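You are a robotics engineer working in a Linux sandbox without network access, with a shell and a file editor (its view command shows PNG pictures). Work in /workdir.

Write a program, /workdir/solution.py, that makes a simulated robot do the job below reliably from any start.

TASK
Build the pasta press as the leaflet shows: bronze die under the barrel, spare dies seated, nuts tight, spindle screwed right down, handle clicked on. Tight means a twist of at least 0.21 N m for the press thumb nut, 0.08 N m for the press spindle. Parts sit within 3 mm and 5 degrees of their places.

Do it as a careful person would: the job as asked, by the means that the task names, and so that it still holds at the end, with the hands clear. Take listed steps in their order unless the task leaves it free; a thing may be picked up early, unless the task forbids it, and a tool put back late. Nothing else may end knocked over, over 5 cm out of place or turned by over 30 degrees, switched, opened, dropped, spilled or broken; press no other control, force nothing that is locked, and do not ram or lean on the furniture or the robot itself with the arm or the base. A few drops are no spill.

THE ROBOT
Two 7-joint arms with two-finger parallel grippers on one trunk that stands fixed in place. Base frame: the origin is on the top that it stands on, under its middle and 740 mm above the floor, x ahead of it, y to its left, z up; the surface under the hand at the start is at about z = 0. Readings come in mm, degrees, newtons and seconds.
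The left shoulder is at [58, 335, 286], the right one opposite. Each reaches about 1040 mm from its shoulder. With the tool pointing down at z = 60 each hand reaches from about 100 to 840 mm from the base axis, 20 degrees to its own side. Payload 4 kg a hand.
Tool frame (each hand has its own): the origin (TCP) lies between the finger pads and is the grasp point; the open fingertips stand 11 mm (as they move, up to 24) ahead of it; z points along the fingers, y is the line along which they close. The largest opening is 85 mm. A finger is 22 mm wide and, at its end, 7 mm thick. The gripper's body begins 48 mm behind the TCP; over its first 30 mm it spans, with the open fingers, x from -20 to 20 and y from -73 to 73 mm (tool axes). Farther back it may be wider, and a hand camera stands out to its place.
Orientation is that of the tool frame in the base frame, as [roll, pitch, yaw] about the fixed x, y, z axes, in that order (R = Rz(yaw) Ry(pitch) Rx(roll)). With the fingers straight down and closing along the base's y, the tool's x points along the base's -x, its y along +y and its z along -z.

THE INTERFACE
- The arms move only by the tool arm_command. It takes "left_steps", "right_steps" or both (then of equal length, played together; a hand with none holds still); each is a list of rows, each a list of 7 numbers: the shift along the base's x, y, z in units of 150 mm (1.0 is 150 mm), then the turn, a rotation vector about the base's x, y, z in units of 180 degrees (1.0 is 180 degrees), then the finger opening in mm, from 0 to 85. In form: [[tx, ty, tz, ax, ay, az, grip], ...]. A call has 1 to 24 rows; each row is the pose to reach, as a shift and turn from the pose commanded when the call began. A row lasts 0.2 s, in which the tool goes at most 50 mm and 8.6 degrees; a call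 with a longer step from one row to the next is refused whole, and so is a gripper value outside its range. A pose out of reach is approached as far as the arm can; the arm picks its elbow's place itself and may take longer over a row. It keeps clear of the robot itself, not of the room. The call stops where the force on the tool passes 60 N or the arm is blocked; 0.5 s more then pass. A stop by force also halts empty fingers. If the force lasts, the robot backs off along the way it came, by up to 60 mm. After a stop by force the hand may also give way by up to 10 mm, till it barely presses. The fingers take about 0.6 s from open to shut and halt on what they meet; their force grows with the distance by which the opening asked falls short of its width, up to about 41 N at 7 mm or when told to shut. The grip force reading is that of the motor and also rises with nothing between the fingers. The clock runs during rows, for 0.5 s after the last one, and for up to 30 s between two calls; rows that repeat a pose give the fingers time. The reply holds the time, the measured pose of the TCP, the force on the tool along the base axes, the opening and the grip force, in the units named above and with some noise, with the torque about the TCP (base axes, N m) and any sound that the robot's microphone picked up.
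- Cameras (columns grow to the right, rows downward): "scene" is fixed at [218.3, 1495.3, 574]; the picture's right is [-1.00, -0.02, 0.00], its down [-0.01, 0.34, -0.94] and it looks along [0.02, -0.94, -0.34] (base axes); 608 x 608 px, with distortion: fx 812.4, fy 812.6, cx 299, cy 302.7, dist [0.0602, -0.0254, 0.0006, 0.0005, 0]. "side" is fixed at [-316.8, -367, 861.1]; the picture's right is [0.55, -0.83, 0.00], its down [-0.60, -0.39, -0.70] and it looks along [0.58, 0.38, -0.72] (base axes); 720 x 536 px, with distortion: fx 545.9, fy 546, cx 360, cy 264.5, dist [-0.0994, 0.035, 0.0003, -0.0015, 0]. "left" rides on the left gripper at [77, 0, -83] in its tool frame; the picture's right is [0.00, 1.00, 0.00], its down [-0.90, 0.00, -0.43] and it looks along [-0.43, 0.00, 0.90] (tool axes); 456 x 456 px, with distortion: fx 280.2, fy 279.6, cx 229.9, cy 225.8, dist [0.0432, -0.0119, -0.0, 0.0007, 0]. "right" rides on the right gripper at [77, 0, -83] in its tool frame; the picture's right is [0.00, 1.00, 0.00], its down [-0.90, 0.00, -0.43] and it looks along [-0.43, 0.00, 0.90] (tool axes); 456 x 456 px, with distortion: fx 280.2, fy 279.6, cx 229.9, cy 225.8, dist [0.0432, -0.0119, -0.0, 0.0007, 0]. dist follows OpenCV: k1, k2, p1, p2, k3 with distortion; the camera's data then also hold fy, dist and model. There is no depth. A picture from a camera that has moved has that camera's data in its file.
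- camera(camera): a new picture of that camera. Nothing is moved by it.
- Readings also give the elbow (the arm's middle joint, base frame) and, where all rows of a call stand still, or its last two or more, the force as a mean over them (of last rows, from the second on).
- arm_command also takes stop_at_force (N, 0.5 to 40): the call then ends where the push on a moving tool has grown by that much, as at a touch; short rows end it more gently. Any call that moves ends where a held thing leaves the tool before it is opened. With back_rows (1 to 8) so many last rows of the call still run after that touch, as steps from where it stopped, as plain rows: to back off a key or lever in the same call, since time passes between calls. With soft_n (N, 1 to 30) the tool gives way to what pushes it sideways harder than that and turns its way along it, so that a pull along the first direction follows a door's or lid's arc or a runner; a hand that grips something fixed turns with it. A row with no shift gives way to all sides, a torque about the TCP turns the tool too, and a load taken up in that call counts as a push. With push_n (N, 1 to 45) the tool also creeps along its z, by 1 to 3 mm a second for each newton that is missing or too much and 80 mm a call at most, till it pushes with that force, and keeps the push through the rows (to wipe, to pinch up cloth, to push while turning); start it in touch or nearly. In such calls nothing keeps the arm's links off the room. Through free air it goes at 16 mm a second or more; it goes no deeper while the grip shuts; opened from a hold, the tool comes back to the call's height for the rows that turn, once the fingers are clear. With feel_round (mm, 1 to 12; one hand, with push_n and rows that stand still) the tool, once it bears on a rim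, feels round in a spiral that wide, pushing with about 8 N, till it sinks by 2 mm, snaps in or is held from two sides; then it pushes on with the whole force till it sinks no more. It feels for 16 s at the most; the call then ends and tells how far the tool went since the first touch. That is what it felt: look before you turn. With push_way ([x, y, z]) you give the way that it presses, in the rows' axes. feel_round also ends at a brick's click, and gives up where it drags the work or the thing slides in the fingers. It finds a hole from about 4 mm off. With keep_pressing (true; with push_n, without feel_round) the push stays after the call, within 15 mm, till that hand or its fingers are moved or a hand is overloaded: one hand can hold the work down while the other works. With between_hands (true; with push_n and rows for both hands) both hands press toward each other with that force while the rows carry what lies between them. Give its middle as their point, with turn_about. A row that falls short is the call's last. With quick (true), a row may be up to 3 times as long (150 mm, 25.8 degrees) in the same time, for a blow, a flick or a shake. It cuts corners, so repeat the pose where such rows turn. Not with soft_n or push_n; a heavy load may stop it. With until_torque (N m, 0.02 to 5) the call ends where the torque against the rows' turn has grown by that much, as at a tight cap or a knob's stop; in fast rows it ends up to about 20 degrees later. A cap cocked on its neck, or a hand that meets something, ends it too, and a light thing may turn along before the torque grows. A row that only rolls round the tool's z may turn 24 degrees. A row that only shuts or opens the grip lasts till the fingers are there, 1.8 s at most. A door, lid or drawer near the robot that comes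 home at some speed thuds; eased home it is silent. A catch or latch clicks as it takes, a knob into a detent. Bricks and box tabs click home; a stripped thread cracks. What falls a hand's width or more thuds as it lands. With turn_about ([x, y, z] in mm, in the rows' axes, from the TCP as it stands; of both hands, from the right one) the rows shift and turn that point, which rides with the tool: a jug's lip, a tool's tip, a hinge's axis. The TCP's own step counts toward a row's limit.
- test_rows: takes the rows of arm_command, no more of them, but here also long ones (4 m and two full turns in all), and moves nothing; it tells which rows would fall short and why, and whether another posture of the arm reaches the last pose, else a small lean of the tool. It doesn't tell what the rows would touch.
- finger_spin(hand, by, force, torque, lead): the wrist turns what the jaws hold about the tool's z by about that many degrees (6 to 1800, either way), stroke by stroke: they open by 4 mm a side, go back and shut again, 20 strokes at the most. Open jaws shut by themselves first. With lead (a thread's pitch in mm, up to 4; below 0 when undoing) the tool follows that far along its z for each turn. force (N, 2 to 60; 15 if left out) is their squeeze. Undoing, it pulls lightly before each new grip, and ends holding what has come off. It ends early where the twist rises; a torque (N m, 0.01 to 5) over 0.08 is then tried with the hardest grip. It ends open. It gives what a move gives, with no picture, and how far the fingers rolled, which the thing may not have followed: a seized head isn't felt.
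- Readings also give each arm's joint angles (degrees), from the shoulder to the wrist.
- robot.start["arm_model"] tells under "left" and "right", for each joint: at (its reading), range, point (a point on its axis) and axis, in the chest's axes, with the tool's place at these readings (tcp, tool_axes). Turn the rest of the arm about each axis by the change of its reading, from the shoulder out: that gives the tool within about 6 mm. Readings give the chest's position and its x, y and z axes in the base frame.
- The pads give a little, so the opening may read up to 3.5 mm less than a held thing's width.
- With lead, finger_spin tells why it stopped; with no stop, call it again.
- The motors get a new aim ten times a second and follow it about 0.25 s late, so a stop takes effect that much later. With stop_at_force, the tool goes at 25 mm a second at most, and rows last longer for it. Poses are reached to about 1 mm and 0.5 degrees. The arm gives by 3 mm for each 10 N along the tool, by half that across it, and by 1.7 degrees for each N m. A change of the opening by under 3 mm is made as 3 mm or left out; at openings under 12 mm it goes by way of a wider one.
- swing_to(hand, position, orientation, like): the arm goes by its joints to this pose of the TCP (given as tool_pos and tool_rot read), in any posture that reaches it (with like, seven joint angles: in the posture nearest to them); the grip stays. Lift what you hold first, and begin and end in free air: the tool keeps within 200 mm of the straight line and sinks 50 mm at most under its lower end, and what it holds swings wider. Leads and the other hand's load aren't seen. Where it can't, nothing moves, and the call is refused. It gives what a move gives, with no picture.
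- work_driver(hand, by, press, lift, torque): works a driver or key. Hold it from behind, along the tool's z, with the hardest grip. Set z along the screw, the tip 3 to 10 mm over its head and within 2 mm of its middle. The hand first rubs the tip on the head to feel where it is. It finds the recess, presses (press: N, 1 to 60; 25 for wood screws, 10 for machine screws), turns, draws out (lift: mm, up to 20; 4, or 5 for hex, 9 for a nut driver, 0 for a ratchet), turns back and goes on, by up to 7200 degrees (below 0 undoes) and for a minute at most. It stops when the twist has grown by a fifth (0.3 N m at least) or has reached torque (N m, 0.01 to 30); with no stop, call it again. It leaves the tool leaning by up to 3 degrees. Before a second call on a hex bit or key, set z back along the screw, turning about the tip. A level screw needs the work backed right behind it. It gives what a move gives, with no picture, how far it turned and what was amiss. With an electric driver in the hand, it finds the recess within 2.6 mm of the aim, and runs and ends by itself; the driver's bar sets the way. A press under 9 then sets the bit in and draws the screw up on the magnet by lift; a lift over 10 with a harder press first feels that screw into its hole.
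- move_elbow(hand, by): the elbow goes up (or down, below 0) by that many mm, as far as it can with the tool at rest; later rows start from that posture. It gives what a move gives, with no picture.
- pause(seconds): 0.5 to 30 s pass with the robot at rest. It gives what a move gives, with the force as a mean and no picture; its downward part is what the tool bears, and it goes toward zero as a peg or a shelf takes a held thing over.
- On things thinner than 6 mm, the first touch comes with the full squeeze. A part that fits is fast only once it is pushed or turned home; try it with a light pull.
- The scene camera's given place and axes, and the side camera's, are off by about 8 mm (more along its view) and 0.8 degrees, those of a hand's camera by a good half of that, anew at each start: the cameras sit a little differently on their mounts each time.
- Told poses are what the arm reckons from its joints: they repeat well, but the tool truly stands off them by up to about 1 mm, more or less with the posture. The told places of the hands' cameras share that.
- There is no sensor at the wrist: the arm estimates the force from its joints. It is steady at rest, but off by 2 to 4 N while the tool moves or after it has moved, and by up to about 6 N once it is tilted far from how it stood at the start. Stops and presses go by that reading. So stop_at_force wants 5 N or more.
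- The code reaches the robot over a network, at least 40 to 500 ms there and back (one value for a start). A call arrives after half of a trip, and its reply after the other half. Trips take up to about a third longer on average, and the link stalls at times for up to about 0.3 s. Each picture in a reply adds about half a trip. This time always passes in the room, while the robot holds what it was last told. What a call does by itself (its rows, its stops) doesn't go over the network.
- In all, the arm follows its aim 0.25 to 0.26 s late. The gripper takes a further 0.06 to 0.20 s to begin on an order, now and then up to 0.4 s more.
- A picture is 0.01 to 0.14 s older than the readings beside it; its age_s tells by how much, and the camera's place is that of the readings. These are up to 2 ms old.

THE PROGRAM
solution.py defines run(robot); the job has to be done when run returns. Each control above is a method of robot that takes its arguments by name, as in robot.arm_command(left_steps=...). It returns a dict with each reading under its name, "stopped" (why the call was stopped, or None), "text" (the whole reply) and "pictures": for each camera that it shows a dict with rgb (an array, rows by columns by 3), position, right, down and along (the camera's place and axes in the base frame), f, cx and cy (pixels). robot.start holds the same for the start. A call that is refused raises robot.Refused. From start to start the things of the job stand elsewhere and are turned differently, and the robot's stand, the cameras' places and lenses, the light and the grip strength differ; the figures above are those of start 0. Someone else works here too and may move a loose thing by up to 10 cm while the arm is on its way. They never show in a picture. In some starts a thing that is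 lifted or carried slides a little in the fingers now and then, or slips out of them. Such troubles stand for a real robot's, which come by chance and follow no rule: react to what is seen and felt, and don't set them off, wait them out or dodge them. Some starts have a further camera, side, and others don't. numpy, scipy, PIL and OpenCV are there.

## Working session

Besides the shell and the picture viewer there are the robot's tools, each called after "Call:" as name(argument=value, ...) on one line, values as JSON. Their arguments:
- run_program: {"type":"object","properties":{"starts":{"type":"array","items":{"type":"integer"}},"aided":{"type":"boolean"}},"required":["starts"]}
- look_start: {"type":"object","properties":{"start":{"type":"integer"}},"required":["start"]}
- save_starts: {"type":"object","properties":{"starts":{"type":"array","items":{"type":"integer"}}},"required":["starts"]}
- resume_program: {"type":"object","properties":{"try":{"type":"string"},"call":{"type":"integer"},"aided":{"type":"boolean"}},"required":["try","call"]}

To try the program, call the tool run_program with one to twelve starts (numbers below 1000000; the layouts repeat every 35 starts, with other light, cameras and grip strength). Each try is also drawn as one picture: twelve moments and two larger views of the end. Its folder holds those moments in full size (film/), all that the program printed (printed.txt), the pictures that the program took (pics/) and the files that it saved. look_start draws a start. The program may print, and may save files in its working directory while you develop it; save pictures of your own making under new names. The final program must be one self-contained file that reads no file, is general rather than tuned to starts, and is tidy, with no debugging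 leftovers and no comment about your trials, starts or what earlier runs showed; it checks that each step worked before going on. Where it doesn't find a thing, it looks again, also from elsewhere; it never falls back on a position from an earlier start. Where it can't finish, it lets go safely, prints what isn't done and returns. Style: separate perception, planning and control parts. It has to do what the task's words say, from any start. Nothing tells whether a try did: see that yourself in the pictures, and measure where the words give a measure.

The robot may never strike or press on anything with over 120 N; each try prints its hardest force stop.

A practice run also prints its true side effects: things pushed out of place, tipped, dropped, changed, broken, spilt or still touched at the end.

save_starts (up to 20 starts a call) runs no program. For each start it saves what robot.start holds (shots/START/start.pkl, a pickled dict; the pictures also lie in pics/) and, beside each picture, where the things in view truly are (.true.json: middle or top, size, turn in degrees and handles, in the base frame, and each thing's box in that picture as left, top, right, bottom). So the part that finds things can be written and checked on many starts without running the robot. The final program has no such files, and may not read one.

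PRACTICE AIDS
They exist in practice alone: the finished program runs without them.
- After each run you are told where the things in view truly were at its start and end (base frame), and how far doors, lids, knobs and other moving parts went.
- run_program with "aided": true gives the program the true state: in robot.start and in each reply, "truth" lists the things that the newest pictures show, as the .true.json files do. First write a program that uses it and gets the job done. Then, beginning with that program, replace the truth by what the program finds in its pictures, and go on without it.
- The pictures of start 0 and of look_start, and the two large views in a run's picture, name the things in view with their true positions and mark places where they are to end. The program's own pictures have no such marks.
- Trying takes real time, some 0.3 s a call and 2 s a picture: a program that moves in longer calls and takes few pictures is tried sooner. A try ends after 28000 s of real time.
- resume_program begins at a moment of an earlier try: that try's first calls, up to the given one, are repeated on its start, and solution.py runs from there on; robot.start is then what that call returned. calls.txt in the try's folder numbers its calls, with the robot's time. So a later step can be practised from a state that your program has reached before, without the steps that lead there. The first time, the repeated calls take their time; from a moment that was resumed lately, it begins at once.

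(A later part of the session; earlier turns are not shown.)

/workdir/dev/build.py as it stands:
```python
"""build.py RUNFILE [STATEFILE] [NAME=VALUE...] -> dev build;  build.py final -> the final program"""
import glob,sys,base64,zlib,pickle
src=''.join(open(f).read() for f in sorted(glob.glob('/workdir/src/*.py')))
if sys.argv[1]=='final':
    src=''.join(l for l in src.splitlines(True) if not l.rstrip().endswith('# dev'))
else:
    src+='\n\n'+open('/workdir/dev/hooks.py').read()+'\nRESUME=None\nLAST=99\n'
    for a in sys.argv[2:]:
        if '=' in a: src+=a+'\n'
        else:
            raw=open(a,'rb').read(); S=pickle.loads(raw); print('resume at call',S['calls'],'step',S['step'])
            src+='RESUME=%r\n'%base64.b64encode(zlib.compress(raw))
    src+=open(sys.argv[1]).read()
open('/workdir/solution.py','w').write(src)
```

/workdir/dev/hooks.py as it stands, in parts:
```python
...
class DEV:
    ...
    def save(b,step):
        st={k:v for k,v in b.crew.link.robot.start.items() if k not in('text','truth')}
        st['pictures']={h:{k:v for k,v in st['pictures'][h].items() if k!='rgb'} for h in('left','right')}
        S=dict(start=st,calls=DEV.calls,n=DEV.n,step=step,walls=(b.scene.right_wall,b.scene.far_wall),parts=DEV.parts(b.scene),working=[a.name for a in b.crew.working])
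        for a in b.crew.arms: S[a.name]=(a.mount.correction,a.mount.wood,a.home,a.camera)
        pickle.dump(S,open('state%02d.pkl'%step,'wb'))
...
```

```bash
cd /workdir; cat src/60_control.py src/65_crew.py; cat dev/hooks.py dev/run_drop.py dev/t24.py dev/replay.py dev/brief.sh
```

```text
# ======================================================================================
# Control: the arms
# ======================================================================================

class Trouble(Exception):
    """A step that did not work out."""


class Refusal(Trouble):
    """A call that the robot refused."""


def pose_from_reading(position, angles):
    pose = shift(*position)
    pose[:3, :3] = Rotation.from_euler("xyz", angles, degrees=True).as_matrix()
    return pose


OVERTRAVEL = 7.0     # beyond an expected touch, so that the arm's give builds up a clear force


def floats(values):
    return [float(value) for value in values]


class Link:
    """The robot, with its newest readings and the number of things that were heard to snap on."""

    def __init__(self, robot):
        self.robot = robot
        self.readings = dict(robot.start)
        self.snaps = 0

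    def call(self, control, **arguments):
        try:
            reply = getattr(self.robot, control)(**arguments)
        except self.robot.Refused as refusal:
            raise Refusal(f"{control} was refused: {refusal}") from refusal
        self.readings.update(reply)
        heard = " ".join(line for line in reply["text"].splitlines() if line.startswith("heard"))
        self.snaps += ("snap" in heard or "click" in heard) - ("pop" in heard)
        return reply


class Arm:
    """One arm: its readings, its commanded pose (`aim`) and the moves that it can make."""

    def __init__(self, link, name):
        self.link, self.name = link, name
        start = link.robot.start
        chest = shift(*start["chest position"])
        chest[:3, :3] = Rotation.from_matrix(np.array(start["chest axes"]).T).as_matrix()
        self.kinematics = Kinematics(start["arm_model"][name], chest)
        self.aim = self.pose
        self.opening = min(85.0, self.gap)
        self.mount = Mount(start["pictures"][name])
        self.camera = inverse(self.pose) @ View(start["pictures"][name], self.mount, []).told
        self.home = None        # the posture in which it rests
        self.reach = None       # the way straight down that the hand is on
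        self.grasp = None       # the grip that the fingers are set for
        self.hold = None        # what they hold, and how
        self.source = None      # the reach by which they took it, and its pose there

    @property
    def part(self):
        return self.hold and self.hold.part

    def reading(self, name):
        return np.array(self.link.readings[f"{self.name}_{name}"], float)

    @property
    def pose(self):
        return pose_from_reading(self.reading("tool_pos"), self.reading("tool_rot"))

    @property
    def joints(self):
        return self.reading("joint angles")

    @property
    def gap(self):
        return float(self.reading("finger_gap"))

    @property
    def holding(self):
        """Whether the fingers are shut on something as wide as their grip."""
        return self.opening == 0 and max(0.8, self.grasp.width - 5) < self.gap < self.grasp.width + 4

    def bodies(self, joints=None):
        """The foot, the limbs and the hand, now or in another posture."""
        tool = self.pose if joints is None else self.kinematics.forward(joints)[0][0]
        return self.kinematics.bodies(self.joints if joints is None else joints) + \
            [Body(hand(self.gap).whole, tool)]

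    def rows(self, poses):
        return [floats([*(pose[:3, 3] - self.aim[:3, 3]) / 150,
                        *turn_of(pose @ inverse(self.aim)) / 180, self.opening]) for pose in poses]

    def check_hold(self):
        if self.hold and not self.holding:
            raise Trouble(f"the {self.part.kind} has slipped out of the fingers")

    def run(self, poses, **options):
        """Go through poses, a row each; the last reply tells whether that was stopped."""
        for first in range(0, len(poses), 24):
            batch = poses[first:first + 24]
            reply = self.link.call("arm_command", **{f"{self.name}_steps": self.rows(batch)}, **options)
            self.aim = batch[-1]
            if reply["stopped"] or "push_n" in options or not alike(self.aim, self.pose, 8, 3):
                self.aim = self.pose
            self.check_hold()
            if reply["stopped"]:
                break
        return reply

    def move(self, goal, step=30.0, **options):
        return self.run(straight(self.aim, goal, step, 7.5), **options)

    def roll(self, angle):
        """Roll about the tool's z."""
        self.run(straight(self.aim, self.aim @ turn(Z * angle), angle=22))

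    def settle(self, goal, within=0.3):
        """Go to a pose and make up for what the arm stands off it."""
        self.move(goal, step=15)
        for _ in range(3):
            pose = self.pose
            if alike(goal, pose, within, within / 2):
                return
            self.move(goal @ inverse(pose) @ self.aim)
        if not alike(goal, self.pose, 2, 2):
            raise Trouble(f"the {self.name} hand doesn't get to its pose")

    def lower(self, depths, back=Z):
        """Go straight down, a row for each depth; tells whether something was met on the way.

        The force reading wanders, so a stop well before the end counts only if it comes again.
        """
        poses, last = [moved(self.aim, -back * depth) for depth in depths], np.inf
        while self.run(poses, stop_at_force=6)["stopped"]:
            left = [back @ (self.pose - pose)[:3, 3] for pose in poses]
            if left[-1] < OVERTRAVEL + 3 or left[-1] > last - 2:
                return True
            print("    early stop", round(left[-1], 1))  # dev
            poses, last = [pose for pose, ahead in zip(poses, left) if ahead > 0.5], left[-1]
        return False

    def push(self, force, rows=8, **options):
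        self.run([self.aim] * rows, push_n=force, push_way=[0, 0, -1], **options)

    def spin(self, angle, fastening):
        """One stroke of screwing: how far the fingers rolled, and whether the torque was reached."""
        reply = self.link.call("finger_spin", hand=self.name, by=float(angle),
                               torque=fastening.torque, lead=fastening.pitch * float(np.sign(angle)))
        self.aim = self.pose
        return abs(reply["fingers rolled"]), "torque asked" in (reply["stopped"] or "")

    def grip(self, opening):
        self.opening = float(np.clip(opening, 0, 85))
        return self.run([self.aim])

    def swing(self, joints, goal=None, splits=2):
        """Go by the joints to a posture, in parts if need be; False if the arm refuses to."""
        goal = self.kinematics.forward(joints)[0][0] if goal is None else goal
        with warnings.catch_warnings():
            warnings.filterwarnings("ignore", "Gimbal lock")
            angles = Rotation.from_matrix(goal[:3, :3]).as_euler("xyz", degrees=True)
        try:
            reply = self.link.call("swing_to", hand=self.name, position=floats(goal[:3, 3]),
                                   orientation=floats(angles), like=floats(joints))
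        except Refusal:
            return splits > 0 and self.swing((self.joints + joints) / 2, None, splits - 1) and \
                self.swing(joints, goal, splits - 1)
        self.aim = goal if distance(goal, self.pose) < 3 else self.pose
        self.check_hold()
        if reply["stopped"]:
            raise Trouble(f"the {self.name} arm was stopped on its way: {reply['stopped']}")
        return True


class Crew:
    """Both arms, and their ways through the scene.  One works while the other rests."""

    def __init__(self, robot, scene):
        self.link, self.scene = Link(robot), scene
        self.arms = self.left, self.right = Arm(self.link, "left"), Arm(self.link, "right")
        self.working = set(self.arms)

    def other(self, arm):
        return self.left if arm is self.right else self.right

    def view(self, arm, picture):
        robot = [Body(hand(arm.gap).fingers, arm.pose), TRUNK]
        return View(picture, arm.mount, robot + arm.bodies()[:2] + self.other(arm).bodies())

    def look(self, arm):
        self.link.call("pause", seconds=0.5)
        view = self.view(arm, self.link.call("camera", camera=arm.name)["pictures"][arm.name])
        if arm.part:
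            arm.part.pose = arm.pose @ arm.hold.pose
        DEV.snap(self, arm, view)  # dev
        return view

    def obstacles(self, arm, without=(), other_joints=None):
        robot = [body.points for body in (TRUNK, *self.other(arm).bodies(other_joints))]
        return Obstacles(self.scene, np.concatenate(robot), arm.bodies()[0].points, (*without, arm.part))

    def router(self, arm):
        load = (arm.part.shape, arm.hold.pose) if arm.part else None
        return Router(arm.kinematics, self.obstacles(arm), arm.gap, load)

    def engage(self, arm):
        if self.other(arm) in self.working and not self.other(arm).hold:
            self.rest(self.other(arm))
        self.working.add(arm)

    def swing(self, arm, router, posture, goal):
        """Swing to a posture; where the arm refuses a route, try another."""
        for attempt in range(4):
            way = next(itertools.islice(router.routes(arm.joints, posture), attempt, None), None)
            if not way:
                break
            if all(arm.swing(joints) for joints in way[:-1]) and arm.swing(posture, goal):
                return True
        return False

    def reacher(self, arm, part):
        return Reacher(arm.kinematics, self.obstacles(arm, [part], self.other(arm).home), part.kind)

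    def hover(self, arm, reach):
        self.engage(arm)
        if not self.swing(arm, self.router(arm), reach.posture, reach.top):
            raise Trouble(f"the {arm.name} arm finds no way")
        arm.reach = reach
        if reach.top is not reach.hover and arm.move(reach.hover, step=15)["stopped"]:
            raise Trouble(f"the {arm.name} hand was stopped")

    def withdraw(self, arm):
        """Go straight back to where the hand's reach began."""
        if arm.reach:
            back = arm.reach.back * (arm.reach.back @ (arm.reach.top - arm.aim)[:3, 3])
            stopped = arm.move(moved(arm.aim, back), step=12)["stopped"]
            if stopped:
                raise Trouble(f"the {arm.name} hand was stopped on its way back: {stopped}")
            arm.reach = None

    def travel(self, arm, goals, room):
        """Swing to the first of the tool poses that has room and a clear way, if there is one."""
        router = self.router(arm)
        return any(self.swing(arm, router, posture, goals[index])
                   for index, posture in itertools.islice(router.stances(goals, room), 4))

    def rest(self, arm):
        """Tuck an arm in beside its own foot, as far outward as the room allows."""
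        side = 1 if arm is self.left else -1
        shoulder = shift(*arm.kinematics.shoulder[:2])
        poses = [shoulder @ turn(Z * side * angle) @ tool_pose((out, 0, 330), 0)
                 for out in (230, 300) for angle in range(60, -21, -10)]
        if not self.travel(arm, poses, room=20.0):
            raise Trouble(f"the {arm.name} arm finds no way to its rest")
        arm.home = arm.joints
        self.working.discard(arm)
import pickle, time, traceback, os, base64, zlib
import builtins
_out=open('dev.txt','w')
def print(*a,**k):
    k['file']=_out; builtins.print(*a,**k); _out.flush()
class DEV:
    NAMES={'pasta press base':'base','catch dish':'dish','short press column':'short column','long press column':'long column','press barrel':'barrel','press piston':'piston','press bridge':'bridge','press thumb nut':'nut','press spindle':'spindle','press handle':'handle'}
    truth=[]; n=0; calls=0; log=[]; settles=[]; crew=None
    @staticmethod
    def snap(crew,arm,view):
        r=crew.link.readings; DEV.truth=r.get('truth') or []; DEV.n+=1
        if isinstance(DEV.truth,dict): DEV.truth=DEV.truth.get('things',[])
        DEV.log.append(dict(n=DEV.n,call=DEV.calls,hand=arm.name,picture=r['pictures'][arm.name],truth=DEV.truth,hold=(arm.hold.pose,arm.hold.error,arm.hold.quality) if arm.hold else None,held=crew.scene.parts.index(arm.part) if arm.part else None,
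            readings={k:v for k,v in r.items() if k not in('pictures','text','truth','arm_model')},parts=DEV.parts(crew.scene),mount=(arm.mount.correction,arm.mount.wood)))
    @staticmethod
    def parts(scene): return [(p.kind,p.pose,STEPS.index(p.step) if p.step else None,rests(p.kind).index(p.rest) if p.rest else None) for p in scene.parts]
    @staticmethod
    def error(part):
        T=[t for t in DEV.truth if DEV.NAMES.get(t['name'],t['name'])==part.kind]
        if not T: return ''
        t=min(T,key=lambda t:np.linalg.norm(part.middle-t['centre']))
        s='err'+str(np.round(part.middle-t['centre'],1))
        if part.kind in BARS+('base',): s+=' yaw%.1f'%(wrap(2*(yaw_of(part.pose)-t['yaw']))/2)
        if t['tilt']: s+=' tilt%s'%t['tilt']
        return s
    @staticmethod
    def draw(v,bodies,scale=2):
        im=cv2.resize(v.image.clip(0,255).astype(np.uint8),None,fx=scale,fy=scale,interpolation=cv2.INTER_CUBIC)
        bodies=list(bodies)+[p for p in DEV.crew.scene.all('base') if len(bodies)>1 and p not in bodies]
        for b in bodies:
            c=Contour(b,v,[o for o in bodies if o is not b])
            for p in c.pixels if len(c) else []:
                q=((p+.5)*scale-.5).round().astype(int); im[q[1]:q[1]+2,q[0]:q[0]+2]=(255,0,255)
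        cv2.imwrite('ov%03d.jpg'%DEV.n,im[...,::-1])
    @staticmethod
    def start(robot,RESUME=None):
        call=Link.call
        def counted(self,control,**a):
            try: r=call(self,control,**a)
            except Refusal as e:
                print('    REFUSED',control,e,{k:np.round(v,1).tolist() for k,v in a.items() if k in('like','position')},self.readings.get(a.get('hand','')+'_joint angles')); raise
            DEV.calls+=1
            if r.get('stopped') and ('stop_at_force' not in a or 'left the' in r['stopped']): print('    STOP',DEV.calls,control,r['stopped'][:120].replace('the commanded pose is now the measured one',''))
            for l in r['text'].split('\n'):
                if not l.startswith(('time_s','left_','right_','chest','stopped','truth')) and 'joints allow' not in l and not l.startswith(('fingers rolled','strokes')) and control!='camera' and l.strip(): print('    TEXT',l[:300])
            return r
        Link.call=counted
        if RESUME:
            S=pickle.loads(zlib.decompress(base64.b64decode(RESUME)))
            now=dict(robot.start); robot.start={**S['start'],**{k:v for k,v in now.items() if k!='pictures'}}
            for p in robot.start['pictures'].values(): p['rgb']=np.full((456,456,3),100,np.uint8)
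        b=Builder(robot); DEV.crew=b.crew
        if RESUME:
            DEV.calls,DEV.n=S['calls'],S['n']; b.scene.right_wall,b.scene.far_wall=S['walls']
            for k,pose,fitted,rest in S['parts']:
                p=Part(k,pose); p.step=None if fitted is None else STEPS[fitted]; p.rest=None if rest is None else rests(k)[rest]; b.scene.parts.append(p)
            for a in b.crew.arms: a.mount.correction,a.mount.wood,a.home,a.camera=S[a.name]
            b.crew.working={a for a in b.crew.arms if a.name in S['working']}
        return b,(S['step'] if RESUME else None)
    @staticmethod
    def save(b,step):
        st={k:v for k,v in b.crew.link.robot.start.items() if k not in('text','truth')}
        st['pictures']={h:{k:v for k,v in st['pictures'][h].items() if k!='rgb'} for h in('left','right')}
        S=dict(start=st,calls=DEV.calls,n=DEV.n,step=step,walls=(b.scene.right_wall,b.scene.far_wall),parts=DEV.parts(b.scene),working=[a.name for a in b.crew.working])
        for a in b.crew.arms: S[a.name]=(a.mount.correction,a.mount.wood,a.home,a.camera)
        pickle.dump(S,open('state%02d.pkl'%step,'wb'))
    @staticmethod
    def end(robot):
        builtins.print(''.join(open('dev.txt').readlines()[-1:])[:200])
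        pickle.dump(dict(log=DEV.log,start=robot.start),open('log.pkl','wb'))
def inject(b):
    rng=np.random.default_rng(int(abs(b.crew.link.robot.start['left_joint angles'][0]*100))+SEED+DEV.calls); hover=Carrier.hover; tried=set()
    def dropping(self,arm,step):
        if step not in tried:
            tried.add(step)
            reach=self.crew.reacher(arm,arm.part).to_place(arm.grasp,step,self.scene.one('base'))
            way=reach and next(self.crew.router(arm).routes(arm.joints,reach.posture),None)
            if way and rng.random()<P:
                way=np.array([arm.joints]+way); tools=arm.kinematics.forward(way)[0]
                s=np.cumsum([0]+[distance(a,c)+1 for a,c in zip(tools,tools[1:])]); u=rng.random()*s[-1]; i=np.searchsorted(s,u)
                for j in way[1:i]: arm.swing(j)
                arm.swing(way[i-1]+(way[i]-way[i-1])*(u-s[i-1])/(s[i]-s[i-1]))
                print('  DROP',step.kind,(arm.pose@arm.hold.pose)[:3,3].round(),'share %.2f'%(u/s[-1]),'n',DEV.n)
                h,arm.hold=arm.hold,None; arm.grip(arm.grasp.width+12); arm.link.call('pause',seconds=1.0); arm.hold=h; arm.grip(0)
        return hover(self,arm,step)
    Carrier.hover=dropping
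def run(robot):
    b,first=DEV.start(robot,RESUME); inject(b)
    try:
        try:
            if first is None: b.build()
            else:
                b.done=STEPS[:first]
                for i in range(first,min(LAST+1,len(STEPS))):
                    DEV.save(b,i); b.persist(STEPS[i]); b.done.append(STEPS[i])
        except Trouble as t: print('Stopped:',t)
        b.finish()
    except Exception: traceback.print_exc(file=_out); traceback.print_exc(file=__import__('sys').stdout)
    finally: DEV.end(robot)
exec(open('/workdir/dev/replay.py').read())
for a in sys.argv[1:]:
    run,n0,kind=a.split(':'); n0=int(n0); kind=kind.replace('_',' ')
    V=[at(run,n)[2] for n in range(n0,n0+4)]; b=at(run,n0)[0]; sc=b.scene
    t=time.time(); sc.find_anew(min(sc.all(kind),key=lambda p:np.linalg.norm(V[0].project(p.middle)-228)),V); print(a,round(time.time()-t))
exec(open('/workdir/dev/logs.py').read()); exec(open('/workdir/dev/fake.py').read())
import warnings; warnings.simplefilter('ignore')
import os; _cwd=os.getcwd(); os.chdir('/tmp'); exec(open('/workdir/dev/hooks.py').read()); os.chdir(_cwd); del print
_L={}
def logof(run):
    if run not in _L: _L[run]=pickle.load(open(f'/workdir/runs/{run}/log.pkl','rb'))
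    return _L[run]
def at(run,n):
    """builder (with a fake robot), arm and view at picture n of a run"""
    L=logof(run); e=[x for x in L['log'] if x['n']==n][0] if n>0 else L['log'][n]
    S=pickle.load(open(sorted(glob.glob(f'/workdir/runs/{run}/state*.pkl'))[0],'rb')) if glob.glob(f'/workdir/runs/{run}/state*.pkl') else None
    f=Fake.__new__(Fake); f.start=dict(L['start']); f.r={**f.start,**e['readings']}; f.k={h:kin_of(f.start,h) for h in('left','right')}; f.log=[]
    b=Builder(f); b.crew.link.readings.update(e['readings']); DEV.crew=b.crew; DEV.truth=e['truth']
    for k,pose,fitted,rest in e['parts']:
        p=Part(k,pose); p.step=None if fitted is None or fitted is False else STEPS[fitted]; p.rest=None if rest is None else rests(k)[min(rest,len(rests(k))-1)]; b.scene.parts.append(p)
    if S: b.scene.right_wall,b.scene.far_wall=S['walls']
    for a in b.crew.arms:
        a.aim=a.pose; a.opening=a.gap
        if S: a.mount.correction,a.mount.wood,a.home,a.camera=S[a.name]
    arm=getattr(b.crew,e['hand']); arm.mount.correction,arm.mount.wood=e['mount']; b.crew.working={arm}
    if e['held'] is not None: 
        h=arm.hold=Hold.__new__(Hold); h.part=b.scene.parts[e['held']]
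        h.pose,h.error,h.quality=e['hold'] if isinstance(e['hold'],tuple) else (e['hold'],np.eye(4),.65)
    return b,arm,b.crew.view(arm,e['picture'])
def zoom(v,bodies,point,r=30,sc=6):
    im=overlay(v,bodies,sc,(255,0,255)); m=(im==(255,0,255)).all(-1); im[cv2.dilate(m.astype(np.uint8),np.ones((2,2)))>0]=(255,0,255)
    c=((v.project(point)+.5)*sc).astype(int); im=np.pad(im,((r*sc,r*sc),(r*sc,r*sc),(0,0)))
    return im[c[1]:c[1]+2*r*sc,c[0]:c[0]+2*r*sc]
#!/bin/bash
# brief.sh RUN [regex] : the troubles of a run
grep -E "^STEP|DROP|^[a-z][a-z ]*: |Stopped|anew|found|meet|draw|STOP|Traceback|Error|heard: (thud|crack|pop)|survey|not put away${2:+|$2}" runs/$1/dev.txt | sed -E 's/np.float64//g; s/array//g; s/ +/ /g' | cut -c1-${W:-200} | awk '/^STEP/{s=$0; next} {if(s!=""){print s; s=""} print}'
```

```bash
cd /workdir; python3 dev/build.py final; wc solution.py; python3 -m pyflakes solution.py 2>&1 | head; awk 'length>110' solution.py | wc -l; cat dev/logs.py dev/fake.py | head -80; sed -n 1,50p src/55_transfer.py
```

```text
  2524  13797 117201 solution.py
python3.13: No module named pyflakes
9
exec(open('/workdir/dev/core.py').read())
from PIL import Image
from lay2 import truth
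import glob
NAMES={'pasta press base':'base','catch dish':'dish','short press column':'short column','long press column':'long column','press barrel':'barrel','press piston':'piston','press bridge':'bridge','press thumb nut':'nut','press spindle':'spindle','press handle':'handle'}
def load(path):
    L=pickle.load(open(path+'/log.pkl','rb')); mounts={h:Mount(L['start']['pictures'][h]) for h in('left','right')}; views=[]
    def mk(h,pic,r,tag):
        o='left' if h=='right' else 'right'; P=lambda h:pose_from_reading(r[h+'_tool_pos'],r[h+'_tool_rot'])
        rob=[Body(hand(r[h+'_finger_gap']).fingers,P(h)),TRUNK,Body(hand(r[o+'_finger_gap']).whole,P(o))]+kin_of(L['start'],h).bodies(np.array(r[h+'_joint angles']))[:2]+kin_of(L['start'],o).bodies(np.array(r[o+'_joint angles']))
        v=View(pic,mounts[h],rob); v.tag=tag; v.side=h; v.r=r; views.append(v)
    for h in mounts: mk(h,L['start']['pictures'][h],L['start'],'start')
    for e in L['log']: mk(e['hand'],e['picture'],e['readings'],e['tag'])
    return views,mounts,L
def true_parts(s):
    out=[]
    for t in truth(s):
        k=NAMES.get(t['name'],t['name']); sh=SHAPES[k]
        P=planar(*t['centre'],t['yaw'])
        if t['tilt']>20: P=P@turn(X*t['tilt'])
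        P=P@shift(z=-sh.middle[2])
        if t['tilt']<3: P[2,3]=round(P[2,3]/10)*10
        p=Part(k,P); p.t=t; out.append(p)
    return out
def runs():
    r={}
    for p in sorted(glob.glob('/workdir/runs/009_start24')+glob.glob('/workdir/runs/01[01]_start*')): r[int(p.split('start')[1])]=p
    return r
def overlay(v,bodies,scale=2,color=(255,0,255)):
    im=cv2.resize(v.image.clip(0,255).astype(np.uint8),None,fx=scale,fy=scale,interpolation=cv2.INTER_CUBIC)
    for b in bodies:
        c=Contour(b,v,[o for o in bodies if o is not b])
        for p in c.pixels if len(c) else []:
            q=((p+.5)*scale-.5).round().astype(int); im[q[1],q[0]]=color
    return im
def grid_of(ims,n,path='/workdir/view/a.png'):
    ims=list(ims); H=max(i.shape[0] for i in ims);W=max(i.shape[1] for i in ims)
    ims=[np.pad(i,((0,H-i.shape[0]),(0,W-i.shape[1]),(0,0))) for i in ims]
    while len(ims)%n: ims.append(np.zeros_like(ims[0]))
    Image.fromarray(np.vstack([np.hstack(ims[i:i+n]) for i in range(0,len(ims),n)]).astype(np.uint8)).save(path)
def loadcal(s):
    views,mounts,L=load(runs()[s]); cal=pickle.load(open('/workdir/dev/cal.pkl','rb'))[s]
    for h in mounts: mounts[h].correction=cal[h]
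    return views,mounts,L
# a kinematic stand-in for the robot, for dry runs of planning code
class Fake:
    class Refused(Exception): pass
    def __init__(s,n):
        s.start=start_of(n); s.r=dict(s.start); s.r['text']=''; s.r['stopped']=None; s.k={h:kin_of(s.start,h) for h in('left','right')}; s.log=[]
    def set(s,h,j):
        T=s.k[h].forward(j)[0][0]
        s.r[h+'_tool_pos']=T[:3,3]; s.r[h+'_tool_rot']=Rotation.from_matrix(T[:3,:3]).as_euler('xyz',degrees=True); s.r[h+'_joint angles']=np.array(j)
    def swing_to(s,hand,position,orientation,like):
        s.log.append(('swing',hand,np.round(position),np.round(like))); s.set(hand,like); return dict(s.r)
    def camera(s,camera): return dict(s.r)
    def pause(s,seconds): return dict(s.r)
    def arm_command(s,left_steps=None,right_steps=None,**o):
        for h,rows in(('left',left_steps),('right',right_steps)):
            if rows:
                T=pose_from_reading(s.r[h+'_tool_pos'],s.r[h+'_tool_rot'])
                P=[moved(turned_about(T,np.array(r[3:6])*180,T[:3,3]),np.array(r[:3])*150) for r in rows]
                path=s.k[h].follow(s.r[h+'_joint angles'],P)
                if path is None: print('FAKE: falls short',h)
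                else: s.set(h,path[-1])
                s.r[h+'_finger_gap']=rows[-1][6]
        return dict(s.r)


# ======================================================================================
# Planning: the leaflet's steps, grips, and ways straight down to a part or its place
# ======================================================================================

class Fastening:
    """How a part that comes to rest `proud` of its place is brought home.

    It is screwed down to a torque or, with no pitch, pushed till it snaps; `top` is the level
    of the face on which the fingertips can feel and push it.
    """

    def __init__(self, proud, top, pitch=0.0, torque=0.0):
        self.proud, self.top, self.pitch, self.torque = proud, top, pitch, torque


class Step:
    """Where a part goes in the base's frame, and the part (`mate`) that guides it there.

    It meets its mate `entry` above its place, and is let go `slide` above it.
    """

    def __init__(self, kind, at, mate, entry, slide=0.0, fastening=None):
        self.kind, self.place, self.mate, self.entry = kind, shift(*at), mate, entry
        self.slide, self.fastening = slide, fastening
        self.proud = fastening.proud if fastening else 0.0


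def on_rods(kind, level, xs=(-ROD_X, ROD_X), **more):
    return [Step(kind, (x, ROD_Y, level), "base", ROD_TOP - level, **more) for x in xs]


PLATE_TOP = SLAB + 62 + 12
DIE_FLOOR = PLATE_TOP - 5
BRIDGE_TOP = PLATE_TOP + 100 + 12
PISTON_TOP = DIE_FLOOR + 15 + 75
STEPS = [
    Step("white die", (-SEAT_X, SEAT_Y, SLAB), "base", 4),
    Step("red die", (SEAT_X, SEAT_Y, SLAB), "base", 4),
    Step("dish", (0, ROD_Y, SLAB), "base", 4),
    *on_rods("short column", SLAB),
    *on_rods("die plate", SLAB + 62, [0], slide=16),
    Step("bronze die", (0, ROD_Y, DIE_FLOOR), "die plate", 5),
    Step("barrel", (0, ROD_Y, PLATE_TOP), "bronze die", 10),
    Step("piston", (0, ROD_Y, DIE_FLOOR + 15), "barrel", PLATE_TOP + 64 - DIE_FLOOR - 15),
    *on_rods("long column", PLATE_TOP),
    *on_rods("bridge", BRIDGE_TOP - 12, [0]),
    *on_rods("nut", BRIDGE_TOP, fastening=Fastening(7.5, 15, pitch=1.25, torque=0.35)),
    Step("spindle", (0, ROD_Y, PISTON_TOP), "bridge", BRIDGE_TOP + 10 - PISTON_TOP,
```

Call:
run_program(starts=[58,59,60])

```text
start 58: the program ran to its end; ended at 1960 s after 934 calls; force stops 0; side effects: none; picture: runs/027_start58/film.png
truly, at the start (base frame, mm): pasta press base middle [297.0, 149.0, 110.0], turned -5.0 degrees; catch dish middle [396.0, 318.0, 12.0], turned 94.0 degrees; white die middle [105.0, 51.0, 8.0], turned 61.0 degrees; red die middle [170.0, -188.0, 8.0], turned 22.0 degrees; short press column middle [254.0, 264.0, 31.0], turned -54.0 degrees; long press column middle [385.0, -132.0, 60.0], turned -90.0 degrees; short press column middle [418.0, 35.0, 31.0], turned -169.0 degrees; long press column middle [385.0, -187.0, 60.0], turned -90.0 degrees; die plate middle [32.0, 186.0, 6.0], turned 41.0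 degrees; bronze die middle [104.0, -115.0, 8.0], turned 108.0 degrees; press barrel middle [281.0, 368.0, 32.0], turned 49.0 degrees; press piston middle [475.0, -159.0, 38.0], turned -163.0 degrees; press bridge middle [463.0, 525.0, 11.0], turned -75.0 degrees; press thumb nut middle [293.0, 3.0, 8.0], turned -7.0 degrees; press thumb nut middle [197.0, -25.0, 8.0], turned -154.0 degrees; press spindle middle [321.0, -327.0, 12.0], turned -162.0 degrees
truly, at the end (base frame, mm): pasta press base middle [297.0, 149.0, 110.0], turned -5.0 degrees; catch dish middle [299.0, 174.0, 28.0], turned 175.0 degrees; white die middle [246.0, 111.0, 24.0], turned -64.0 degrees; red die middle [341.0, 104.0, 24.0], turned 154.0 degrees; short press column middle [371.0, 168.0, 47.0], turned -89.0 degrees; long press column middle [228.0, 180.0, 140.0], turned 55.0 degrees; short press column middle [227.0, 179.0, 47.0], turned -158.0 degrees; long press column middle [371.0, 168.0, 140.0], turned -51.0 degrees; die plate middle [300.0, 174.0, 84.0], turned 175.0 degrees; bronze die middle [300.0, 173.0, 92.0], turned -31.0 degrees; press barrel middle [301.0, 173.0, 122.0], turned -15.0 degrees; press piston middle [302.0, 174.0, 137.0], turned -4.0 degrees; press bridge middle [300.0, 173.0, 201.0], turned 175.0 degrees; press thumb nut middle [227.0, 180.0, 209.0], turned -17.0 degrees; press thumb nut middle [371.0, 168.0, 209.0], turned -60.0 degrees; press spindle middle [300.0, 173.0, 223.0], turned 44.0 degrees
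nut: the nut has slipped out of the fingers
The pasta press is built.

start 59: the program ran to its end; ended at 2633 s after 1039 calls; force stops 0; side effects: none; picture: runs/027_start59/film.png
truly, at the start (base frame, mm): pasta press base middle [272.0, 84.0, 110.0], turned -86.0 degrees; catch dish middle [513.0, 406.0, 12.0], turned 84.0 degrees; white die middle [202.0, -136.0, 8.0], turned 145.0 degrees; red die middle [150.0, -267.0, 8.0], turned 162.0 degrees; short press column middle [503.0, -168.0, 31.0], turned 112.0 degrees; long press column middle [385.0, -182.0, 60.0], turned -90.0 degrees; short press column middle [552.0, -272.0, 31.0], turned 60.0 degrees; long press column middle [385.0, -237.0, 60.0], turned -90.0 degrees; die plate middle [311.0, 340.0, 6.0], turned -122.0 degrees; bronze die middle [63.0, -169.0, 8.0], turned 22.0 degrees; press barrel middle [309.0, 522.0, 32.0], turned 0.0 degrees; press piston middle [391.0, -5.0, 38.0], turned -89.0 degrees; press bridge middle [93.0, 164.0, 11.0], turned -106.0 degrees; press thumb nut middle [278.0, -61.0, 8.0], turned -150.0 degrees; press thumb nut middle [279.0, -222.0, 8.0], turned -177.0 degrees; press spindle middle [304.0, -319.0, 12.0], turned -38.0 degrees
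truly, at the end (base frame, mm): pasta press base middle [272.0, 84.0, 110.0], turned -85.0 degrees; catch dish middle [297.0, 86.0, 28.0], turned -85.0 degrees; white die middle [228.0, 130.0, 24.0], turned -151.0 degrees; red die middle [235.0, 34.0, 24.0], turned 80.0 degrees; short press column middle [292.0, 158.0, 47.0], turned 71.0 degrees; long press column middle [291.0, 158.0, 140.0], turned -51.0 degrees; short press column middle [302.0, 14.0, 47.0], turned 173.0 degrees; long press column middle [303.0, 14.0, 140.0], turned 96.0 degrees; die plate middle [297.0, 86.0, 84.0], turned 95.0 degrees; bronze die middle [296.0, 86.0, 92.0], turned 72.0 degrees; press barrel middle [296.0, 85.0, 122.0], turned -86.0 degrees; press piston middle [296.0, 85.0, 137.0], turned -84.0 degrees; press bridge middle [297.0, 87.0, 201.0], turned 95.0 degrees; press thumb nut middle [303.0, 15.0, 209.0], turned -110.0 degrees; press thumb nut middle [291.0, 158.0, 209.0], turned -124.0 degrees; press spindle middle [283.0, -280.0, 12.0], turned 152.0 degrees
spindle: the spindle is not where it was
spindle: no hand could take the spindle to its place
spindle: no hand could take the spindle to its place
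spindle: no hand could take the spindle to its place
spindle: no hand could take the spindle to its place
spindle: no hand could take the spindle to its place
spindle: no hand could take the spindle to its place
spindle: no hand could take the spindle to its place
spindle: no hand could take the spindle to its place
spindle: the spindle has slipped out of the fingers
Stopped: the spindle could not be fitted
Not done: spindle, handle

start 60: the program ran to its end; ended at 2043 s after 853 calls; force stops 0; side effects: none; picture: runs/027_start60/film.png
truly, at the start (base frame, mm): pasta press base middle [206.0, -19.0, 110.0], turned 175.0 degrees; catch dish middle [449.0, 226.0, 12.0], turned -78.0 degrees; white die middle [213.0, -149.0, 8.0], turned -82.0 degrees; red die middle [287.0, -455.0, 8.0], turned 116.0 degrees; short press column middle [127.0, 107.0, 31.0], turned -4.0 degrees; long press column middle [386.0, -241.0, 60.0], turned -92.0 degrees; short press column middle [404.0, -30.0, 31.0], turned 96.0 degrees; long press column middle [384.0, -296.0, 60.0], turned -92.0 degrees; die plate middle [280.0, 275.0, 6.0], turned -127.0 degrees; bronze die middle [195.0, -283.0, 8.0], turned -138.0 degrees; press barrel middle [241.0, 506.0, 32.0], turned -73.0 degrees; press piston middle [515.0, -283.0, 38.0], turned 114.0 degrees; press bridge middle [436.0, 403.0, 11.0], turned -110.0 degrees; press thumb nut middle [316.0, -160.0, 8.0], turned -27.0 degrees; press thumb nut middle [200.0, -218.0, 8.0], turned 156.0 degrees; press spindle middle [369.0, -449.0, 12.0], turned 86.0 degrees
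truly, at the end (base frame, mm): pasta press base middle [206.0, -19.0, 110.0], turned 175.0 degrees; catch dish middle [204.0, -44.0, 28.0], turned -5.0 degrees; white die middle [258.0, 18.0, 24.0], turned 33.0 degrees; red die middle [163.0, 26.0, 24.0], turned -173.0 degrees; short press column middle [275.0, -50.0, 47.0], turned 126.0 degrees; long press column middle [276.0, -50.0, 140.0], turned 23.0 degrees; short press column middle [132.0, -37.0, 47.0], turned 17.0 degrees; long press column middle [133.0, -37.0, 140.0], turned -22.0 degrees; die plate middle [205.0, -44.0, 84.0], turned 175.0 degrees; bronze die middle [205.0, -43.0, 92.0], turned -173.0 degrees; press barrel middle [204.0, -43.0, 122.0], turned -93.0 degrees; press piston middle [205.0, -43.0, 137.0], turned 110.0 degrees; press bridge middle [204.0, -45.0, 201.0], turned 175.0 degrees; press thumb nut middle [132.0, -38.0, 209.0], turned 54.0 degrees; press thumb nut middle [276.0, -50.0, 209.0], turned -98.0 degrees; press spindle middle [204.0, -45.0, 223.0], turned 133.0 degrees
barrel: the barrel is not where it was
The pasta press is built.
```

```bash
cd /workdir; ls runs/027_start59 runs/027_start59/pics | head -30; ls runs/027_start59/pics | wc -l; cat runs/027_start59/printed.txt; grep -n camera runs/027_start59/calls.txt | tail -90 | cut -c1-120 | head -20; tail -30 runs/027_start59/calls.txt | cut -c1-200
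```

```text
runs/027_start59:
calls.txt
film
film.png
pics
printed.txt
solution.py

runs/027_start59/pics:
000_left.json
000_left.png
000_right.json
000_right.png
000_scene.json
000_scene.png
000_side.json
000_side.png
007_left.json
007_left.png
011_left.json
011_left.png
015_left.json
015_left.png
019_left.json
019_left.png
024_right.json
024_right.png
028_right.json
028_right.png
032_right.json
310
spindle: the spindle is not where it was
spindle: no hand could take the spindle to its place
spindle: no hand could take the spindle to its place
spindle: no hand could take the spindle to its place
spindle: no hand could take the spindle to its place
spindle: no hand could take the spindle to its place
spindle: no hand could take the spindle to its place
spindle: no hand could take the spindle to its place
spindle: no hand could take the spindle to its place
spindle: the spindle has slipped out of the fingers
Stopped: the spindle could not be fitted
Not done: spindle, handle
431:431 863.5 s camera
441:441 885.6 s camera
451:451 912.9 s camera
461:461 927.1 s camera
467:467 942.3 s camera
476:476 957.7 s camera
484:484 975.9 s camera
494:494 989.5 s camera
500:500 999.7 s camera
509:509 1013.2 s camera
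515:515 1029.3 s camera
587:587 1265.8 s camera
597:597 1279.8 s camera
603:603 1291.8 s camera
612:612 1305.0 s camera
618:618 1321.2 s camera
687:687 1551.5 s camera
692:692 1566.3 s camera
695:695 1573.7 s camera
698:698 1579.8 s camera
1009 2551.3 s swing_to
1010 2552.6 s pause
1011 2552.8 s camera
1012 2559.2 s swing_to
1013 2560.5 s pause
1014 2560.8 s camera
1015 2575.5 s swing_to
1016 2576.8 s pause
1017 2577.2 s camera
1018 2587.7 s arm_command
1019 2602.1 s swing_to
1020 2603.9 s swing_to
1021 2604.9 s arm_command
1022 2606.2 s pause
1023 2606.5 s camera
1024 2607.7 s arm_command
1025 2611.1 s arm_command
1026 2612.1 s arm_command
1027 2613.1 s arm_command
1028 2614.1 s arm_command
1029 2615.1 s arm_command
1030 2617.1 s arm_command
1031 2618.9 s arm_command
1032 2620.2 s pause
1033 2620.6 s camera
1034 2622.6 s arm_command
1035 2624.0 s arm_command
1036 2625.0 s arm_command
1037 2629.1 s swing_to
1038 2633.1 s swing_to
```

View /workdir/runs/027_start59/film.png

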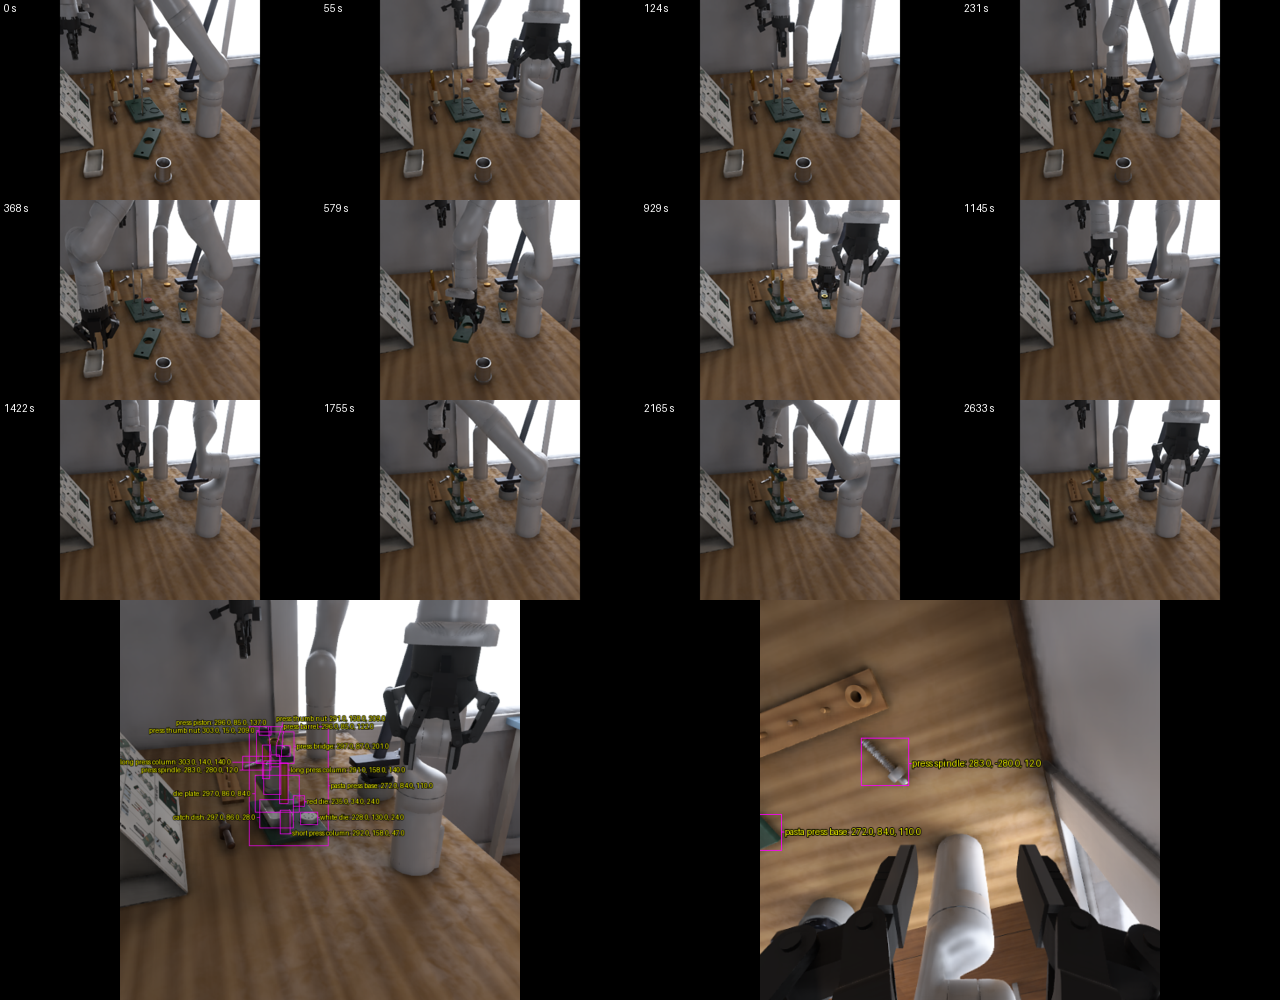

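```bash
cd /workdir; sed -n '680,790p' runs/027_start59/calls.txt | awk '{printf "%s:%s:%s  ", $1,$2,substr($4,1,5)}'; echo; ls runs/027_start59/pics/*.png | sed 's/.*\///' | awk -F_ '$1>=685' | tr '\n' ' '; cat > /tmp/m.py <<'E'
import sys,glob,numpy as np
from PIL import Image,ImageDraw
run=sys.argv[1]; lo,hi=int(sys.argv[2]),int(sys.argv[3]); n=int(sys.argv[4]); S=int(sys.argv[5])
fs=sorted([f for f in glob.glob(f'/workdir/runs/{run}/pics/*.png') if lo<=int(f.split('/')[-1].split('_')[0])<=hi],key=lambda f:int(f.split('/')[-1].split('_')[0]))
W=Image.new('RGB',(n*S,S*((len(fs)+n-1)//n)))
for i,f in enumerate(fs):
    im=Image.open(f).convert('RGB').resize((S,S)); ImageDraw.Draw(im).text((3,3),f.split('/')[-1],fill=(255,255,0)); W.paste(im,(i%n*S,i//n*S))
W.save('/workdir/view/a.png')
E
cp /tmp/m.py dev/pics.py; python3 dev/pics.py 027_start59 685 740 4 380
```

```text
680:1536.7:arm_c  681:1538.5:arm_c  682:1542.3:arm_c  683:1545.8:swing  684:1548.9:swing  685:1549.9:arm_c  686:1551.2:pause  687:1551.5:camer  688:1552.7:arm_c  689:1553.7:arm_c  690:1564.6:swing  691:1565.9:pause  692:1566.3:camer  693:1572.0:swing  694:1573.2:pause  695:1573.7:camer  696:1578.2:swing  697:1579.5:pause  698:1579.8:camer  699:1593.9:swing  700:1595.6:swing  701:1597.0:pause  702:1597.2:camer  703:1603.4:swing  704:1604.7:pause  705:1605.0:camer  706:1611.4:swing  707:1612.7:pause  708:1613.1:camer  709:1628.4:swing  710:1630.1:swing  711:1631.4:pause  712:1631.7:camer  713:1643.6:arm_c  714:1658.0:swing  715:1659.0:arm_c  716:1660.2:pause  717:1660.6:camer  718:1661.8:arm_c  719:1667.4:arm_c  720:1669.0:arm_c  721:1670.9:arm_c  722:1671.9:arm_c  723:1675.0:arm_c  724:1677.2:arm_c  725:1678.2:arm_c  726:1681.6:swing  727:1692.6:swing  728:1693.9:pause  729:1694.2:camer  730:1699.5:swing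  731:1700.8:pause  732:1701.1:camer  733:1705.1:swing  734:1706.4:pause  735:1706.7:camer  736:1711.7:swing  737:1720.4:swing  738:1722.5:swing  739:1723.8:pause  740:1724.1:camer  741:1730.3:swing  742:1731.6:pause  743:1732.0:camer  744:1738.3:swing  745:1739.6:pause  746:1739.9:camer  747:1755.3:swing  748:1757.1:swing  749:1758.4:pause  750:1758.7:camer  751:1770.6:arm_c  752:1785.0:swing  753:1786.0:arm_c  754:1787.2:pause  755:1787.6:camer  756:1788.8:arm_c  757:1794.7:arm_c  758:1796.7:arm_c  759:1797.7:arm_c  760:1800.9:arm_c  761:1802.9:arm_c  762:1803.9:arm_c  763:1807.3:swing  764:1818.5:swing  765:1819.8:pause  766:1820.1:camer  767:1825.4:swing  768:1826.8:pause  769:1827.1:camer  770:1831.2:swing  771:1832.4:pause  772:1832.7:camer  773:1838.1:swing  774:1847.1:swing  775:1849.2:swing  776:1850.5:pause  777:1850.7:camer  778:1853.0:swing  779:1859.2:swing  780:1860.5:pause  781:1860.8:camer  782:1867.1:swing  783:1868.4:pause  784:1868.8:camer  785:1873.3:swing  786:1874.6:pause  787:1874.9:camer  788:1887.4:arm_c  789:1891.5:swing  790:1892.6:arm_c  
1001_left.png 1005_left.png 1010_left.png 1022_left.png 1026_left.png 1029_left.png 1034_left.png 1039_left.png 1043_left.png 1047_left.png 1052_left.png 1063_left.png 1067_left.png 1070_left.png 1075_left.png 1080_left.png 1083_left.png 1086_left.png 1092_left.png 1102_left.png 746_left.png 751_left.png 754_left.png 758_left.png 762_left.png 765_left.png 768_left.png 772_left.png 777_left.png 790_left.png 793_left.png 796_left.png 801_left.png 804_left.png 807_left.png 812_left.png 817_left.png 828_left.png 831_left.png 834_left.png 840_left.png 844_left.png 847_left.png 850_left.png 855_left.png 867_left.png 870_left.png 873_left.png 879_left.png 882_left.png 885_left.png 888_left.png 893_left.png 904_left.png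 907_left.png 910_left.png 916_left.png 919_left.png 922_left.png 925_left.png 930_left.png 943_left.png 946_left.png 949_left.png 955_left.png 958_left.png 961_left.png 965_left.png 970_left.png 981_left.png 984_left.png 987_left.png 993_left.png 997_left.png Traceback (most recent call last):
    fh = fp.fileno()
         ^^^^^^^^^
AttributeError: '_idat' object has no attribute 'fileno'

During handling of the above exception, another exception occurred:

Traceback (most recent call last):
  File "/workdir/dev/pics.py", line 8, in <module>
    W.save('/workdir/view/a.png')
    ~~~~~~^^^^^^^^^^^^^^^^^^^^^^^
ValueError: cannot write empty image
```

```bash
cd /workdir; python3 dev/pics.py 027_start59 740 812 4 380
```

```text
(no output)
```

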